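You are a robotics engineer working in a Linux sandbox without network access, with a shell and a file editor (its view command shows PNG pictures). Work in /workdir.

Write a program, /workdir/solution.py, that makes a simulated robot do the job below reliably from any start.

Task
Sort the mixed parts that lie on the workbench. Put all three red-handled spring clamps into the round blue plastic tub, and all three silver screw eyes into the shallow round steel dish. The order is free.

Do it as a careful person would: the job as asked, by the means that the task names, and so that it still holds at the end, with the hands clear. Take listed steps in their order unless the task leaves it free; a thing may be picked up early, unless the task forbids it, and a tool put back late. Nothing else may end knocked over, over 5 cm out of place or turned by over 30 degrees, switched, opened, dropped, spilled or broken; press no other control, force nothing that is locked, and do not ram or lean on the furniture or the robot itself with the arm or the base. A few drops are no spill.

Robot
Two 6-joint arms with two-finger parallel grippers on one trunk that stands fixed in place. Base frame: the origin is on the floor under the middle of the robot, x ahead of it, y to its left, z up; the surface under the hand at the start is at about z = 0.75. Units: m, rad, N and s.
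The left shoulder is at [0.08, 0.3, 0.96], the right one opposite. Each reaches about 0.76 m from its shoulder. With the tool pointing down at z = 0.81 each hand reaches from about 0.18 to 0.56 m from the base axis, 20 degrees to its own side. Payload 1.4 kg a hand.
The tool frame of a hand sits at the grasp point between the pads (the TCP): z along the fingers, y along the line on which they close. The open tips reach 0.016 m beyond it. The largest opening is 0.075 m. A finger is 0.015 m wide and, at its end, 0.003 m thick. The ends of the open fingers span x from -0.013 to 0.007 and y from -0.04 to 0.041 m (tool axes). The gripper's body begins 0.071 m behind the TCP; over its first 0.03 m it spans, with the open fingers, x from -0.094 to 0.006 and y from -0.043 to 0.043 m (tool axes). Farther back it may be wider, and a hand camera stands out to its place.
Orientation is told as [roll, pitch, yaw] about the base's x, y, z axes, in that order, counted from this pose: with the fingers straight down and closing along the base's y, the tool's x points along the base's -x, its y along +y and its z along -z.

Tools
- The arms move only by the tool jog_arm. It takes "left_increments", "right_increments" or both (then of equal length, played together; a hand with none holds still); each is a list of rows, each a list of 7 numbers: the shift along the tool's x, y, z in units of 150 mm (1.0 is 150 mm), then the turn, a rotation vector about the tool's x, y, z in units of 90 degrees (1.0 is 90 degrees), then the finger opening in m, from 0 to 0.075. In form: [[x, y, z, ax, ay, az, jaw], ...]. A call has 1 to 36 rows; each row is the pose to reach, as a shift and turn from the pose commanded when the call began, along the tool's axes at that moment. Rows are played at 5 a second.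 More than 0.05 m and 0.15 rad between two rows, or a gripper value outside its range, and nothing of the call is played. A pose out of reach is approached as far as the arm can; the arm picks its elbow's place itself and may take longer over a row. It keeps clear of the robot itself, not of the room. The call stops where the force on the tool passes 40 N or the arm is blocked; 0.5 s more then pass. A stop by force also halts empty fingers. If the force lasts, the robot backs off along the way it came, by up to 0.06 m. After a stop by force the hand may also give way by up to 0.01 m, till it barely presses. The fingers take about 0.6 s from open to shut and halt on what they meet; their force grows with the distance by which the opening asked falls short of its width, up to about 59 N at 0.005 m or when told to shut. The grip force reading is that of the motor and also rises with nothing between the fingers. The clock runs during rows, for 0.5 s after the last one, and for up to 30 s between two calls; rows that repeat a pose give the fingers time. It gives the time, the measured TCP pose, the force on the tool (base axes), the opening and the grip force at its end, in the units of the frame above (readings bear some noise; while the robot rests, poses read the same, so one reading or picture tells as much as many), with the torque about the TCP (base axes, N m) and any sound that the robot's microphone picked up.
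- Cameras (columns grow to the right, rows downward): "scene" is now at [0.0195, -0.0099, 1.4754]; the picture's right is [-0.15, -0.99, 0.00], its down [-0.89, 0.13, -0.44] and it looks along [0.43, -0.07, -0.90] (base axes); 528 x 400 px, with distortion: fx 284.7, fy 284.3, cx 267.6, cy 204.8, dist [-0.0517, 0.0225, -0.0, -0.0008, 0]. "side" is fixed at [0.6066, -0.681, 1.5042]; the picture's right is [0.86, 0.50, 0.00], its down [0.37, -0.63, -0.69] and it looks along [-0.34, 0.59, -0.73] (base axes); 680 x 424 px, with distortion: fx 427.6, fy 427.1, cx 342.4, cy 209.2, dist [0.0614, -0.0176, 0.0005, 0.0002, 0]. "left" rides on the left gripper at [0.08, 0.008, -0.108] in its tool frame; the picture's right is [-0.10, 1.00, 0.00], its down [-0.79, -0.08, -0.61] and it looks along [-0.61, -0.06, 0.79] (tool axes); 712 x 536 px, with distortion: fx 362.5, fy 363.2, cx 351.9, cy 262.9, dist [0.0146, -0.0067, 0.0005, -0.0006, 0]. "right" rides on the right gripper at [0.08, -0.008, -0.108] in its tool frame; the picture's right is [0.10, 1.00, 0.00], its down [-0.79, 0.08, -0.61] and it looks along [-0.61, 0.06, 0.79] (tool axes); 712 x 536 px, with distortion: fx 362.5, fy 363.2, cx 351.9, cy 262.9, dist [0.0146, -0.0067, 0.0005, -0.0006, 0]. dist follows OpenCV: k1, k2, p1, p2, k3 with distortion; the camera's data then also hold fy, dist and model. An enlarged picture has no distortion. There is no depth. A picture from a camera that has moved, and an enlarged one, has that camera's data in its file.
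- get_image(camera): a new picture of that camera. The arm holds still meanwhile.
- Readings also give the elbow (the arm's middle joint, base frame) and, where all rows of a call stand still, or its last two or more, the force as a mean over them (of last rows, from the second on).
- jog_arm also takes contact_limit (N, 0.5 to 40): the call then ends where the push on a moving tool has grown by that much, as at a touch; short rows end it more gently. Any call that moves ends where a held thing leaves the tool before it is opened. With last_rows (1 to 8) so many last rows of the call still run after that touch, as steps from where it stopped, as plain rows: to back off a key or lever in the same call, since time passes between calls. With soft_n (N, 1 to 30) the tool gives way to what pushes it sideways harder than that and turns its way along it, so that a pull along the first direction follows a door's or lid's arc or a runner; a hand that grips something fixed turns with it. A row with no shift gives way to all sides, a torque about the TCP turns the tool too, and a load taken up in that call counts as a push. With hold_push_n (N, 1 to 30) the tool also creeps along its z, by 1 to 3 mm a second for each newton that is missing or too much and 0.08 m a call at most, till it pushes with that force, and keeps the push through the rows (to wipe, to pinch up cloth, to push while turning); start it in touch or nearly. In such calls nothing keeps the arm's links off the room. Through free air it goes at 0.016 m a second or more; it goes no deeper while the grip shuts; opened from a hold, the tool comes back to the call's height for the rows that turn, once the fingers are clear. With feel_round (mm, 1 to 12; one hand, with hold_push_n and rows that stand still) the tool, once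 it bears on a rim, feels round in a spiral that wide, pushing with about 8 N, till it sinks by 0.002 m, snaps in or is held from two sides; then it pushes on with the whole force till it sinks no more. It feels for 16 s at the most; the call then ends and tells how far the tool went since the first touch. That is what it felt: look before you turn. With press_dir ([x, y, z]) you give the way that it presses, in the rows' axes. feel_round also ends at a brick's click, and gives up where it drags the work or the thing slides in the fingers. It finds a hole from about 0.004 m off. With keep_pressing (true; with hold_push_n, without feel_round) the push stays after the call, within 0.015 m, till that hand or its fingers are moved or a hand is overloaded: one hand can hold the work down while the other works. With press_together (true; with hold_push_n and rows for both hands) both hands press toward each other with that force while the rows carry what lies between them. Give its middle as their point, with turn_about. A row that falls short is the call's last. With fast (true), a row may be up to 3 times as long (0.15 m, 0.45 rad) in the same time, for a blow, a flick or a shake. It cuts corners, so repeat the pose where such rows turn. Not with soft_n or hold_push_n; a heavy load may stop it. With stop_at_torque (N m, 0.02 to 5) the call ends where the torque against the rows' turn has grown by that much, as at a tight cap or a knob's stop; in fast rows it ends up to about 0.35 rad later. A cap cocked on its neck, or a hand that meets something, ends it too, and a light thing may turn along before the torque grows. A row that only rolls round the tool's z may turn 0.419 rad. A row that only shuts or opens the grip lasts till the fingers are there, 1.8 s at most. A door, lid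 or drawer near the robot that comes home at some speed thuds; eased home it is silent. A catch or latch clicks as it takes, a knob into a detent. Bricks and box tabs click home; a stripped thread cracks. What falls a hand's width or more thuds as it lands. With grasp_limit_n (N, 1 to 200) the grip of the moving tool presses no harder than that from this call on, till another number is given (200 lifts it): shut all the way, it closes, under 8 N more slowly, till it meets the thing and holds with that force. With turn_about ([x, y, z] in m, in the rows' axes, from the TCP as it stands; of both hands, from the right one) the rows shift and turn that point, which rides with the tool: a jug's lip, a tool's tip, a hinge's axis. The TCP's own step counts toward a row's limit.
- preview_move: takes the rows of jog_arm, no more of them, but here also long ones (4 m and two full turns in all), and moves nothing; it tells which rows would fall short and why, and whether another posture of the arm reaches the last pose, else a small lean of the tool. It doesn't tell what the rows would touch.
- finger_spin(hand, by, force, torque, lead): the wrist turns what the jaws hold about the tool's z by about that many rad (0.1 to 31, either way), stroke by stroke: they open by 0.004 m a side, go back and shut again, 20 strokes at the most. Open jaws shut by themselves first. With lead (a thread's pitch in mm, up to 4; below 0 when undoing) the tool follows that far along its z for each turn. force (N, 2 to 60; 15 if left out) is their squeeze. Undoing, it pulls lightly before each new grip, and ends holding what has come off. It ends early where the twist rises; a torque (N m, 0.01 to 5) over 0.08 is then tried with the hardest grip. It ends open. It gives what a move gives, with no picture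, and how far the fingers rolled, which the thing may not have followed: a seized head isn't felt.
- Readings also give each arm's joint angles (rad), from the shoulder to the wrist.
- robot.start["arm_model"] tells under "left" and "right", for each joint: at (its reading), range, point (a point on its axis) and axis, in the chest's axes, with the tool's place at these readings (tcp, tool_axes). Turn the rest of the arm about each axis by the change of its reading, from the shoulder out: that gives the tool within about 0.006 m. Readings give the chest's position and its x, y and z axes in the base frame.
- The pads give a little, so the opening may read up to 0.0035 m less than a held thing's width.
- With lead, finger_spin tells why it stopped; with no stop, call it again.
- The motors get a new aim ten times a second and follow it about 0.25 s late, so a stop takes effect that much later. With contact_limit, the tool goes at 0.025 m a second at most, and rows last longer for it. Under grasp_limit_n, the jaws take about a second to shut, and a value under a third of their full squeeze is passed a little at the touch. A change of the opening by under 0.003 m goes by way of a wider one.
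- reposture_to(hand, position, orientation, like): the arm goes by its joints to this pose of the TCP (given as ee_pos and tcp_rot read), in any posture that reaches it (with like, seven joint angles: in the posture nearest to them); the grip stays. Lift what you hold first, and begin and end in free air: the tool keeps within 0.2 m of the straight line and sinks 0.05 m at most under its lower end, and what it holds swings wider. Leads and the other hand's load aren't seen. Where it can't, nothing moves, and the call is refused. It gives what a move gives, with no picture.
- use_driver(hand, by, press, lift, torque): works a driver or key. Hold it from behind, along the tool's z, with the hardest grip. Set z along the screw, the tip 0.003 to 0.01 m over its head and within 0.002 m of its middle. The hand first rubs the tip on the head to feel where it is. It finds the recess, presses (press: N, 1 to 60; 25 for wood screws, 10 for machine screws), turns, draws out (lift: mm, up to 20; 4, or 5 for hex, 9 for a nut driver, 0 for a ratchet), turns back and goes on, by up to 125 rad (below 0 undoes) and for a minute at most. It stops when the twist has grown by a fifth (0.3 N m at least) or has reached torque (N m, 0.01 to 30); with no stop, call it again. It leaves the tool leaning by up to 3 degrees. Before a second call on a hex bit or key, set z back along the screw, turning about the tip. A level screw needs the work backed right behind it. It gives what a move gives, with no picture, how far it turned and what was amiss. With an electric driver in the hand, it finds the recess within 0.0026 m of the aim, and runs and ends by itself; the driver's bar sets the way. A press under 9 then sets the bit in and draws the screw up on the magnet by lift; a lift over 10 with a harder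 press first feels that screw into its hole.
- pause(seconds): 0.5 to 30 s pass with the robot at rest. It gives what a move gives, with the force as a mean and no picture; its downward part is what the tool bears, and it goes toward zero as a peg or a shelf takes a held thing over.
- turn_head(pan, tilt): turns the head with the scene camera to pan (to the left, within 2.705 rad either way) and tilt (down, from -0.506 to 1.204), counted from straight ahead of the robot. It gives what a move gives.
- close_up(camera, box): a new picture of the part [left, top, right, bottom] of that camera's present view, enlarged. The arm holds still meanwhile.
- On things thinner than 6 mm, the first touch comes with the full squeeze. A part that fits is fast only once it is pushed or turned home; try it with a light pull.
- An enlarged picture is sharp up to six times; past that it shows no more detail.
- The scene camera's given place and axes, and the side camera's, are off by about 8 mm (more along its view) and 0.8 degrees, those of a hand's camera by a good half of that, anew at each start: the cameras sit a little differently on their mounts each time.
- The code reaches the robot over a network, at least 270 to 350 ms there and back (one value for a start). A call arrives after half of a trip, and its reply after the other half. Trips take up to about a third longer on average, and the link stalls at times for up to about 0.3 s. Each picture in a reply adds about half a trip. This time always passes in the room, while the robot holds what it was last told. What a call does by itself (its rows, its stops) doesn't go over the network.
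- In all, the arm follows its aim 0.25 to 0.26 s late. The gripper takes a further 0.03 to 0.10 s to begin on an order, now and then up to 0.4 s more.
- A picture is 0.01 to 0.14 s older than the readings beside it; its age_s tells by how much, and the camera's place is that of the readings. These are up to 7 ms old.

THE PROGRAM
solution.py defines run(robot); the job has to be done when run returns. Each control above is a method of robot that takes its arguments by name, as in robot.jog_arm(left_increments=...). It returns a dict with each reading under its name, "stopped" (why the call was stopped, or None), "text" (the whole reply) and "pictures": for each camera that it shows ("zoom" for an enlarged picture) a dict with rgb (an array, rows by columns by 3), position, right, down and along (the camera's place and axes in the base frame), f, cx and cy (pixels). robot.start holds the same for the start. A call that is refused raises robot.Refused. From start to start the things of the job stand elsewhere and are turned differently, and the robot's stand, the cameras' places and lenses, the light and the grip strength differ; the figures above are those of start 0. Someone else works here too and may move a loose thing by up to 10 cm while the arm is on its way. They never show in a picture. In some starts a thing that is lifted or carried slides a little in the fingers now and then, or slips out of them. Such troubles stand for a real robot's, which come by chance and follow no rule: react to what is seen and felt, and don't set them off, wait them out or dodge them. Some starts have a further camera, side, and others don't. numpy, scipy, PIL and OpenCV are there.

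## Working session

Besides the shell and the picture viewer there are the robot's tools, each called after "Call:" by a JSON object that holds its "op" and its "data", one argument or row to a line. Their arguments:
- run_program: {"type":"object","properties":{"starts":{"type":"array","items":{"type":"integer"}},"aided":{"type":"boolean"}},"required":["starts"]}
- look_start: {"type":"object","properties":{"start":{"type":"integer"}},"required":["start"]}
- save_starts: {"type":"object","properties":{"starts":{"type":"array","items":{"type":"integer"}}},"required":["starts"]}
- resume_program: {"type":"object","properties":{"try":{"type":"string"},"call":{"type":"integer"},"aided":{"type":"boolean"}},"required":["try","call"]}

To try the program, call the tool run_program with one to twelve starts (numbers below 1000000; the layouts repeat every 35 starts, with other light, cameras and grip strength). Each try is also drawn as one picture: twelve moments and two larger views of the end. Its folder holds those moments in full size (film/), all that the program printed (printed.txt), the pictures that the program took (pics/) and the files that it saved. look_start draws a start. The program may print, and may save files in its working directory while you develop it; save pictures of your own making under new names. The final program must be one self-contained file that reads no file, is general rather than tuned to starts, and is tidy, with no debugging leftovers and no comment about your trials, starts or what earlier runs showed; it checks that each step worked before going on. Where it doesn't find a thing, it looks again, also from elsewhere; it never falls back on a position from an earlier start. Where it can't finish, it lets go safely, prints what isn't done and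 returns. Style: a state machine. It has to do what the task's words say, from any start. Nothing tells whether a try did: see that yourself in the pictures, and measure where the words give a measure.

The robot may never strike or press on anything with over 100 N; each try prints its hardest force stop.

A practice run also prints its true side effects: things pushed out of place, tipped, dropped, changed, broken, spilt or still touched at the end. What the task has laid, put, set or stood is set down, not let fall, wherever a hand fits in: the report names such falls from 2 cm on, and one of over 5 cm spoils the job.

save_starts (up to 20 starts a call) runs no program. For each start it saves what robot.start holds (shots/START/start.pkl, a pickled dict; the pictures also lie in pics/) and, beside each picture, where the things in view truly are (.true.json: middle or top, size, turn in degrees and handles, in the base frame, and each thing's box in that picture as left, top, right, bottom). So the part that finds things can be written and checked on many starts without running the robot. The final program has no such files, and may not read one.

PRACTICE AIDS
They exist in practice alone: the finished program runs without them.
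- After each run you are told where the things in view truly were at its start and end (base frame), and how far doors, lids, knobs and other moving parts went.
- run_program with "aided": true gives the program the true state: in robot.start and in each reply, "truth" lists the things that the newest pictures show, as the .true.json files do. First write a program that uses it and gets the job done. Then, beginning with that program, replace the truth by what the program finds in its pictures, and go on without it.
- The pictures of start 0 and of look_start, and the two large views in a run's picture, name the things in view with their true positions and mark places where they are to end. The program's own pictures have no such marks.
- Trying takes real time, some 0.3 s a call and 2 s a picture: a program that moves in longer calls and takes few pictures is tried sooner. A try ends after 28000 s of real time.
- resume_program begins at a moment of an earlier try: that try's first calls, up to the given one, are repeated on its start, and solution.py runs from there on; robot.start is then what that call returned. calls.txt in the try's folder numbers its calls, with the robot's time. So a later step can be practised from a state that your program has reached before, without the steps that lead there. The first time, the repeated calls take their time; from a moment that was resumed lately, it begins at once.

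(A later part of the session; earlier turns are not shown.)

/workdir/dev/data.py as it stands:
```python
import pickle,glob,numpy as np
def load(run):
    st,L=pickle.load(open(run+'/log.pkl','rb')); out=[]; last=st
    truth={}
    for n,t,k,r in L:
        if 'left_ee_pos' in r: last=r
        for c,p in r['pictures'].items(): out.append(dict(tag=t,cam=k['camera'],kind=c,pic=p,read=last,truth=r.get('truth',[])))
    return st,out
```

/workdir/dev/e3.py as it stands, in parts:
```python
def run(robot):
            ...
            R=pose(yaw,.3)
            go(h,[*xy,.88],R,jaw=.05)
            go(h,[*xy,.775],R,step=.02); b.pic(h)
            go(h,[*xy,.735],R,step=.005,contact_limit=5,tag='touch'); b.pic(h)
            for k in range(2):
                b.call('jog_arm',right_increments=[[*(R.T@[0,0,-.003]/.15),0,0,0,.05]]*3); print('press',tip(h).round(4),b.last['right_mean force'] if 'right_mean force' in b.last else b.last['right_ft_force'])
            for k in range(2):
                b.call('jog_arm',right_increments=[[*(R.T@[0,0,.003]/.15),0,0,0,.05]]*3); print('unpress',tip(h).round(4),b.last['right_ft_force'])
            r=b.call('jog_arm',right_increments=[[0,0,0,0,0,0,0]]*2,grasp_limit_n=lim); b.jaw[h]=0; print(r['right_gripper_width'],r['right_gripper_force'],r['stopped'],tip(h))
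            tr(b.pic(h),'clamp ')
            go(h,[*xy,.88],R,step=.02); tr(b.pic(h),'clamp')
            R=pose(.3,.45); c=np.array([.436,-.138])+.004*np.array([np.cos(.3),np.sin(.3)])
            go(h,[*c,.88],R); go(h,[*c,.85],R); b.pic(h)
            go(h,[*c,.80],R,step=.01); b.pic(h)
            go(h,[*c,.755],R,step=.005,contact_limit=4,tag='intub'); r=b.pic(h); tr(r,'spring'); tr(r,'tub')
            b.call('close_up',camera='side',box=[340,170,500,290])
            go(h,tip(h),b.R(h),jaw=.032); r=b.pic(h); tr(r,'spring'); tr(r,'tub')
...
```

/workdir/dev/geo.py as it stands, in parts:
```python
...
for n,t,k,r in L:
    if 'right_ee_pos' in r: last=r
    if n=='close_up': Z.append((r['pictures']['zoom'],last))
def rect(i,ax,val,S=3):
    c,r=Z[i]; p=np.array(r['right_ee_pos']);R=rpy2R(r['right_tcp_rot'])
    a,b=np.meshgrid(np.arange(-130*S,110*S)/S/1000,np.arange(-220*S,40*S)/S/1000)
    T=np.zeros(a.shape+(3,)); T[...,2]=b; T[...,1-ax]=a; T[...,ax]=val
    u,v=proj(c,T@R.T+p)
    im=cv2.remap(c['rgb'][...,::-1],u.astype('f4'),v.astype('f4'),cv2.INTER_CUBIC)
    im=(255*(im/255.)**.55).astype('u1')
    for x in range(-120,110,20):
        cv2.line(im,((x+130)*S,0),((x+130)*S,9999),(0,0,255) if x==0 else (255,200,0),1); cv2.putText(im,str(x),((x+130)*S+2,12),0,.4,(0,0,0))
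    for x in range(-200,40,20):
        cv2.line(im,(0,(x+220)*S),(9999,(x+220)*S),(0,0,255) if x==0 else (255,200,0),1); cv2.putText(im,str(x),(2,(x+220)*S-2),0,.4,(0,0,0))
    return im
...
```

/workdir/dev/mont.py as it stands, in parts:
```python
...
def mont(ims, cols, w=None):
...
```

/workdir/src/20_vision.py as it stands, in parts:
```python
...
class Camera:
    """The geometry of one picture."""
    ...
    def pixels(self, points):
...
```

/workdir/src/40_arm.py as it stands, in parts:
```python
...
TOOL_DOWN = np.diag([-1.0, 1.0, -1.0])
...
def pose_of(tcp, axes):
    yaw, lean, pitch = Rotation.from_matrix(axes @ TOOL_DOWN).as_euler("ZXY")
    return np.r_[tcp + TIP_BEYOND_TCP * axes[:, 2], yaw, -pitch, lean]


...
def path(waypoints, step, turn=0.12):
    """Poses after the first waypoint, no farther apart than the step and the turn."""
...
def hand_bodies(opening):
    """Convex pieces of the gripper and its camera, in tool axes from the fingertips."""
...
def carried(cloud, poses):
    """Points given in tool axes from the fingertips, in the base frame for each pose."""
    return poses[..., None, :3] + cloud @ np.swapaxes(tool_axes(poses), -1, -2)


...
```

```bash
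            if centre is not None:
                break
        else:
            print(f"The {kind.vessel.name} isn't where it was seen")
            return State.SET_ASIDE
        arm.correct_height(centre[2] - kind.vessel.rim_z)
        scene.vessels[kind.vessel] = centre[:2]
        if distance(centre[:2], arm.pose[:2]) > 0.05 or arm.pose[2] > TRAVEL_Z + 0.05:
            return State.CARRY if self.may_repeat() else State.SET_ASIDE
        self.release = plan_into_vessel(scene, grasp, self.lane(kind))
        return State.LOWER if self.release else State.SET_ASIDE

    def set_aside(self):
        arm = self.grasp.arm
        self.release = plan_onto_bench(self.scene, self.grasp) or Release(None, self.grasp.pose, 0)
        self.setbacks.append(self.grasp.part)
        self.travel(arm, self.release.look)
        return State.LOWER if arm.holds else self.setback("it slipped out while being carried")

    def lower(self):
        arm, release = self.grasp.arm, self.release
        pose, vessel = release.pose, release.vessel
        arm.move(release.look)
        entry = with_z(pose, vessel.rim_z - 0.01 if vessel else BENCH_Z + HOVER)
        arm.settle(release.look)
        if arm.feel_to(entry, 5):
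            arm.settle(entry)
            if pose[2] > release.floor_z:
                if arm.feel_to(pose, 4) and arm.pose[2] > pose[2] + 0.002:
                    arm.feel_to(pose, 4)
            else:
                self.touch_down(arm, pose)
        if not arm.holds:
            return self.setback("it slipped out while being lowered")
        if arm.pose[2] < release.floor_z + 0.047:
            return State.RELEASE
        print(f"{self.grasp.part.kind.name}: it met something on the way down")
        if vessel is None and not self.may_repeat():
            return State.RELEASE
        arm.rise()
        return State.CARRY if vessel and self.may_repeat() else State.SET_ASIDE

    def release_part(self):
        pass

    def finish(self):
        for arm in self.arms:
            arm.park()
        for kind, count in self.sorted.items():
            print(f"{count} of {PARTS_OF_A_KIND} {kind.name}s are in the {kind.vessel.name}")
        return State.DONE


def run(robot):
    Sorter(robot).run()
E
python - <<'E'
s=open('/workdir/src/70_states.py').read()
s=s.replace('''    def release_part(self):
        pass
''','''    def let_go(self):
        arm, kind, vessel = self.grasp.arm, self.grasp.part.kind, self.release.vessel
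        arm.set_fingers(max(kind.snug_opening, arm.width + 0.009) + 0.003 * self.repeats)
        arm.rise()
        arm.set_fingers(0)
        if arm.holds:
            print(f"{kind.name}: it stayed between the fingers")
            self.repeats += 1
            return State.LOWER
        if vessel:
            arm.set_fingers(FULLY_OPEN)
            view = arm.look()
            self.sorted[kind] += 1
            print(f"{kind.name} {self.sorted[kind]} is in the {vessel.name}")
        self.lookouts = None
        return State.SURVEY
''').replace('State.RELEASE','State.LET_GO').replace('    RELEASE = enum.auto()       # let go and draw back','    LET_GO = enum.auto()        # open the fingers and draw back')
open('/workdir/src/70_states.py','w').write(s)
s=open('/workdir/src/40_arm.py').read()
s=s.replace('''def with_z(pose, z):
    return raised(pose, z - pose[2])''','''def with_z(poses, z):
    return poses * (1, 1, 0, 1, 1, 1) + (0, 0, z, 0, 0, 0)''')
open('/workdir/src/40_arm.py','w').write(s)
E
cat > dev/tv.py <<'E'
import sys,time,glob,pickle; sys.path.insert(0,'dev')
exec(compile(''.join(open(f).read() for f in sorted(glob.glob('src/*.py'))),'solution.py','exec'))
from data import *; from mont import *
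def truths(T):
    o=[]
    for t in T:
        if t['name']=='screw eye': o.append((EYE,np.array(t['centre'][:2]),np.radians(t['yaw'])))
        if t['name']=='spring clamp':
            y=np.radians(t['yaw']); o.append((CLAMP,np.array(t['centre'][:2])+turned(np.array([.0045,-.0078]),y),y))
        if t['name']=='nut tub': o.append((TUB,np.array(t['centre'][:2]),0))
        if t['name']=='steel parts dish': o.append((DISH,np.array(t['centre'][:2]),0))
    return o
def draw_scene(pic,sc):
    im=pic['rgb'].astype(np.uint8)[...,::-1].copy(); c=Camera(pic)
    cells=grid(WORK_AREA,.001)
    for layer,col in ((sc.to_foam,(0,255,0)),(sc.to_fixtures,(255,255,0)),(sc.to_tall,(0,0,255)),(sc.to_edge,(255,0,255))):
        m=(sc.lookup(layer,cells)<0).astype(np.uint8); cv2.drawContours(im,cv2.findContours(m,cv2.RETR_LIST,cv2.CHAIN_APPROX_NONE)[0],-1,col,2)
    for V,xy in sc.vessels.items():
        for u in c.pixels(V.outline(xy)): cv2.circle(im,tuple(u.round().astype(int)),1,(0,255,0),-1)
    for p in sc.parts:
        for u in c.pixels(p.points): cv2.circle(im,tuple(u.round().astype(int)),1,(0,255,0) if p.score>p.kind.scores[1] else (255,0,0),-1)
    return im[::-1,::-1].copy()
if __name__=='__main__':
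  ims=[]
  for s in (1,2,5,10,13,14,16,17):
    st,D=load(f'runs/005_start{s}'); T=truths(D[0]['truth'])
    class R: start=st
    t0=time.time(); pic=joined_picture([d['pic'] for d in D if d['tag']=='survey']); sc=Scene(View(pic),{}); out=''
    def near(k,xy): return min([t for t in T if t[0] is k],key=lambda t:np.linalg.norm(t[1]-xy))
    for p in sc.parts:
        t=near(p.kind,p.xy); e=((p.xy-t[1])*1000).round().astype(int); out+=f" {p.kind.name[-3]}{'U' if p.shape is not p.kind.shapes[0] else ''}{p.score:.2f}({e[0]},{e[1]},{np.degrees(wrap(p.yaw-t[2])):.0f})"
    for V,xy in sc.vessels.items(): out+=f" {V.name}{((xy-near(V,xy)[1])*1000).round().astype(int)}"
    print(s,f'{time.time()-t0:.1f}s',out); ims.append(draw_scene(pic,sc))
    arms=[Arm(R,'right'),Arm(R,'left')]
    for p in sc.parts:
        for a in arms:
            t0=time.time(); g=plan_grasp(sc,a,p); t1=time.time()
            if g:
                r=plan_into_vessel(sc,g,p.kind.lanes[0])
                print('   ',p.kind.name[-5:],p.xy.round(2),a.hand[0],g.stance.round(2),g.opening,f'c{g.cost:.2f} {t1-t0:.1f}s |',(f'{((r.pose[:2]-sc.vessels[r.vessel])*1000).round()} h{r.pose[2]-r.floor_z:.3f} t{r.pose[4]} c{r.cost:.2f}' if r else None),f'{time.time()-t1:.1f}s')
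  cv2.imwrite('dev/m1.png',mont(ims,2,960))
E
python dev/tv.py
```

```text
1 4.8s  a0.91(14,-16,-2) a0.74(13,-10,-0) a0.72(12,-7,-0) e1.19(10,4,-1) e1.18(12,1,0) tub[15 -7] dish[-2 -3]
    clamp [ 0.59 -0.41] r [ 0.   0.1 -0.3] 0.05 c1.08 0.6s | [15.  4.] h0.040 t0.46 c2.04 0.5s
    clamp [ 0.53 -0.31] r [3.14 0.1  0.  ] 0.05 c0.09 0.6s | [15.  4.] h0.040 t0.46 c2.04 0.4s
    clamp [ 0.49 -0.1 ] r [ 0.   -0.1  -0.15] 0.05 c0.81 0.6s | [19.  5.] h0.040 t0.46 c2.08 0.4s
    clamp [ 0.49 -0.1 ] l [3.14 0.46 0.3 ] 0.05 c1.52 0.5s | None 0.3s
    w eye [0.48 0.31] l [0.  0.1 0. ] 0.036 c0.25 0.5s | [18. 11.] h0.000 t0.46 c0.25 0.7s
    w eye [0.56 0.23] l [0.   0.22 0.  ] 0.036 c0.16 0.6s | [18. 11.] h0.000 t0.46 c0.17 0.6s
2 4.9s  a0.83(9,-1,1) a0.78(10,0,2) a0.61(11,0,-0) aU0.31(178,745,-46) e1.17(6,2,1) e1.15(5,7,-0) e1.14(6,7,1) tub[9 3] dish[10  5]
    clamp [ 0.4 -0.2] r [0.  0.1 0. ] 0.05 c0.41 0.6s | [8. 2.] h0.040 t0.34 c1.78 0.5s
    clamp [ 0.4 -0.2] l [3.39 0.58 0.  ] 0.05 c0.96 0.6s | None 0.4s
    clamp [ 0.44 -0.18] r [0.  0.1 0. ] 0.04 c0.63 0.7s | [8. 2.] h0.040 t0.34 c1.78 0.4s
    clamp [ 0.44 -0.18] l [3.14 0.58 0.  ] 0.04 c0.76 0.6s | None 0.4s
    clamp [ 0.56 -0.44] r [0.   0.46 0.  ] 0.05 c0.53 0.6s | [8. 2.] h0.040 t0.34 c1.70 0.4s
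    w eye [ 0.37 -0.04] r [0.  0.1 0. ] 0.036 c0.12 0.6s | [ 0. 22.] h0.000 t0.58 c0.34 0.6s
    w eye [ 0.37 -0.04] l [3.39 0.1  0.  ] 0.036 c0.44 0.5s | [-1. 22.] h0.000 t0.46 c0.25 0.6s
    w eye [0.5  0.21] l [0.  0.1 0. ] 0.036 c0.10 0.6s | [25.  6.] h0.000 t0.58 c0.34 0.5s
    w eye [0.44 0.33] l [3.14 0.1  0.  ] 0.036 c0.07 0.6s | [-1. 22.] h0.000 t0.46 c0.25 0.5s
5 4.7s  a0.90(-7,-11,-2) a0.72(-7,-10,-2) a0.68(-11,-15,-1) e1.12(5,-9,-0) e1.11(5,-4,-2) tub[-9 -9] dish[  3 -10]
    clamp [ 0.36 -0.39] r [3.14 0.1  0.15] 0.05 c0.45 0.6s | [-4. -1.] h0.033 t0.1 c1.50 0.3s
    clamp [ 0.31 -0.3 ] r [3.14 0.1  0.3 ] 0.04 c1.28 0.8s | [-4. -1.] h0.033 t0.1 c1.50 0.4s
    clamp [ 0.31 -0.3 ] l [2.89 0.7  0.  ] 0.033 c2.88 0.7s | None 0.4s
    clamp [ 0.43 -0.49] r [0.   0.22 0.15] 0.05 c0.69 0.6s | [-4. -1.] h0.033 t0.1 c1.59 0.4s
    w eye [0.45 0.13] r [ 0.    0.22 -0.3 ] 0.036 c1.20 0.7s | [ 4. 25.] h0.000 t0.22 c0.00 0.5s
    w eye [0.45 0.13] l [3.14 0.1  0.  ] 0.036 c0.13 0.5s | [ 2. 22.] h0.000 t0.22 c0.08 0.6s
    w eye [0.34 0.28] r [0.25 0.7  0.15] 0.036 c1.64 0.7s | [ 4. 25.] h0.000 t0.7 c0.00 0.6s
    w eye [0.34 0.28] l [0.  0.1 0. ] 0.036 c0.09 0.6s | [25.  3.] h0.000 t0.34 c0.17 0.6s
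10 4.8s  a0.80(13,3,-2) a0.80(10,3,1) a0.79(15,4,-1) e1.19(13,5,-1) e1.17(14,4,1) e1.17(16,6,-0) tub[11  2] dish[6 2]
    clamp [ 0.47 -0.19] r [3.14 0.1  0.  ] 0.05 c0.19 0.6s | [0. 0.] h0.040 t0.22 c1.68 0.4s
    clamp [ 0.47 -0.19] l [ 2.64  0.7  -0.15] 0.04 c3.45 1.0s | [ 12. -10.] h0.040 t0.58 c2.86 0.4s
    clamp [ 0.37 -0.24] r [0.  0.1 0. ] 0.05 c0.14 0.7s | [0. 0.] h0.040 t0.22 c1.68 0.4s
    clamp [ 0.37 -0.24] l [0.  0.7 0. ] 0.05 c0.90 0.6s | [ 12. -10.] h0.040 t0.58 c2.86 0.4s
    clamp [ 0.58 -0.21] r [3.14 0.34 0.  ] 0.05 c0.28 0.6s | [7. 4.] h0.040 t0.34 c1.61 0.4s
    w eye [0.42 0.21] r [ 3.14  0.58 -0.15] 0.036 c1.12 0.6s | [-12.   5.] h0.000 t0.7 c0.19 0.7s
    w eye [0.42 0.21] l [0.  0.1 0. ] 0.036 c0.20 0.6s | [24. 10.] h0.000 t0.34 c0.17 0.6s
    w eye [0.44 0.33] l [3.14 0.1  0.  ] 0.036 c0.13 0.9s | [-10.  24.] h0.000 t0.22 c0.10 0.8s
    w eye [0.51 0.23] r [2.89 0.7  0.45] 0.026 c5.17 1.4s | [-12.   5.] h0.000 t0.7 c0.11 0.7s
    w eye [0.51 0.23] l [3.14 0.1  0.  ] 0.026 c0.16 0.7s | [-10.  24.] h0.000 t0.22 c0.10 0.8s
13 4.8s  a0.87(27,-9,-0) a0.76(21,-5,-1) a0.74(22,-5,1) e1.15(16,-1,-0) e1.15(14,3,1) e1.14(17,3,1) tub[24 -2]
    clamp [ 0.56 -0.37] r [0.   0.34 0.  ] 0.05 c0.32 0.5s | [8. 3.] h0.040 t0.34 c1.61 0.4s
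    clamp [ 0.37 -0.25] r [3.14 0.1  0.  ] 0.05 c0.10 0.6s | [-4. -1.] h0.033 t0.1 c1.50 0.4s
    clamp [ 0.37 -0.25] l [2.89 0.7  0.  ] 0.05 c1.17 0.5s | None 0.4s
    clamp [ 0.45 -0.25] r [0.   0.1  0.15] 0.05 c0.49 0.6s | [-4. -1.] h0.033 t0.1 c1.50 0.4sTraceback (most recent call last):
  File "/workdir/dev/tv.py", line 39, in <module>
    r=plan_into_vessel(sc,g,p.kind.lanes[0])
  File "solution.py", line 995, in plan_into_vessel
KeyError: Vessel(name='dish', radius=0.075, rim_z=0.792, mouth_radius=0.071, floor_radius=0.056, floor_z=0.763)
```

View /workdir/dev/m1.png

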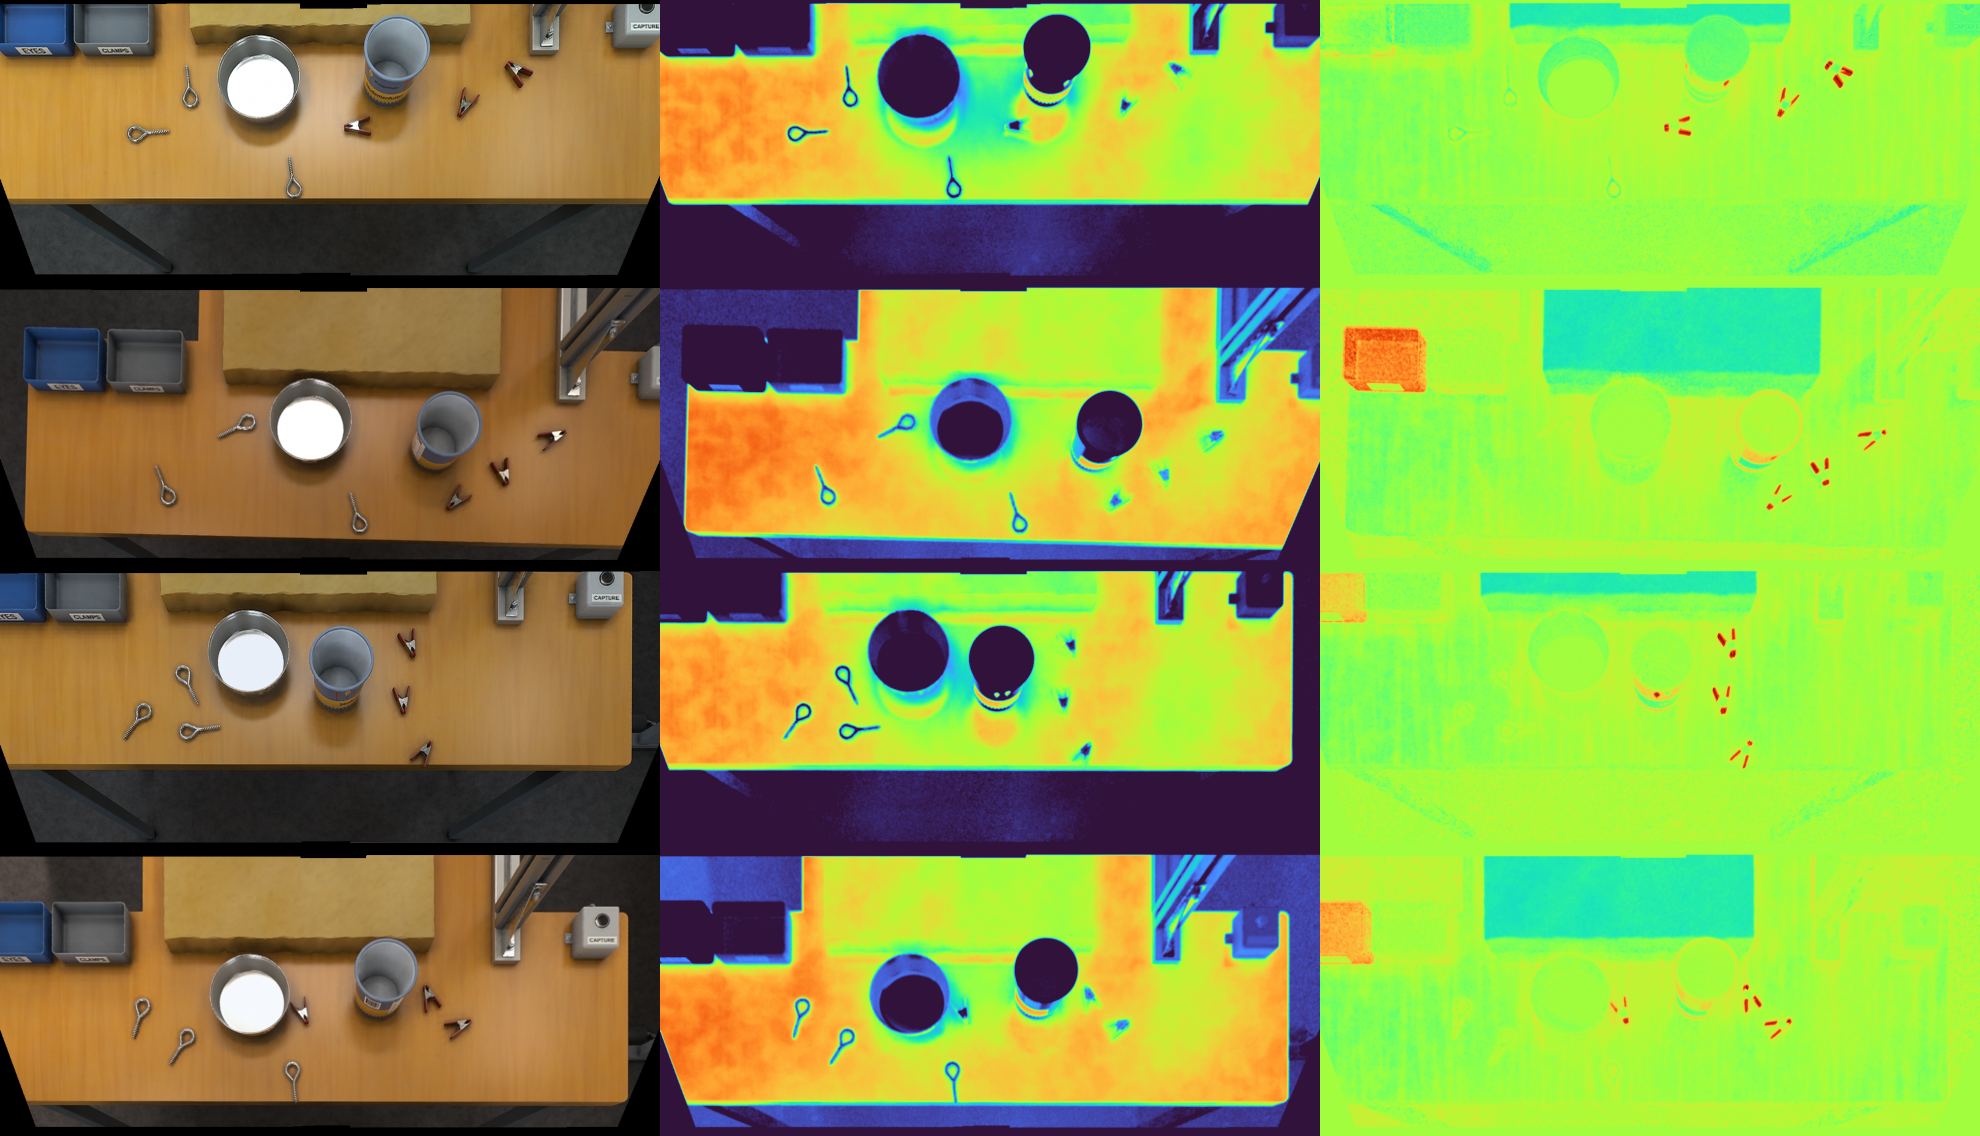

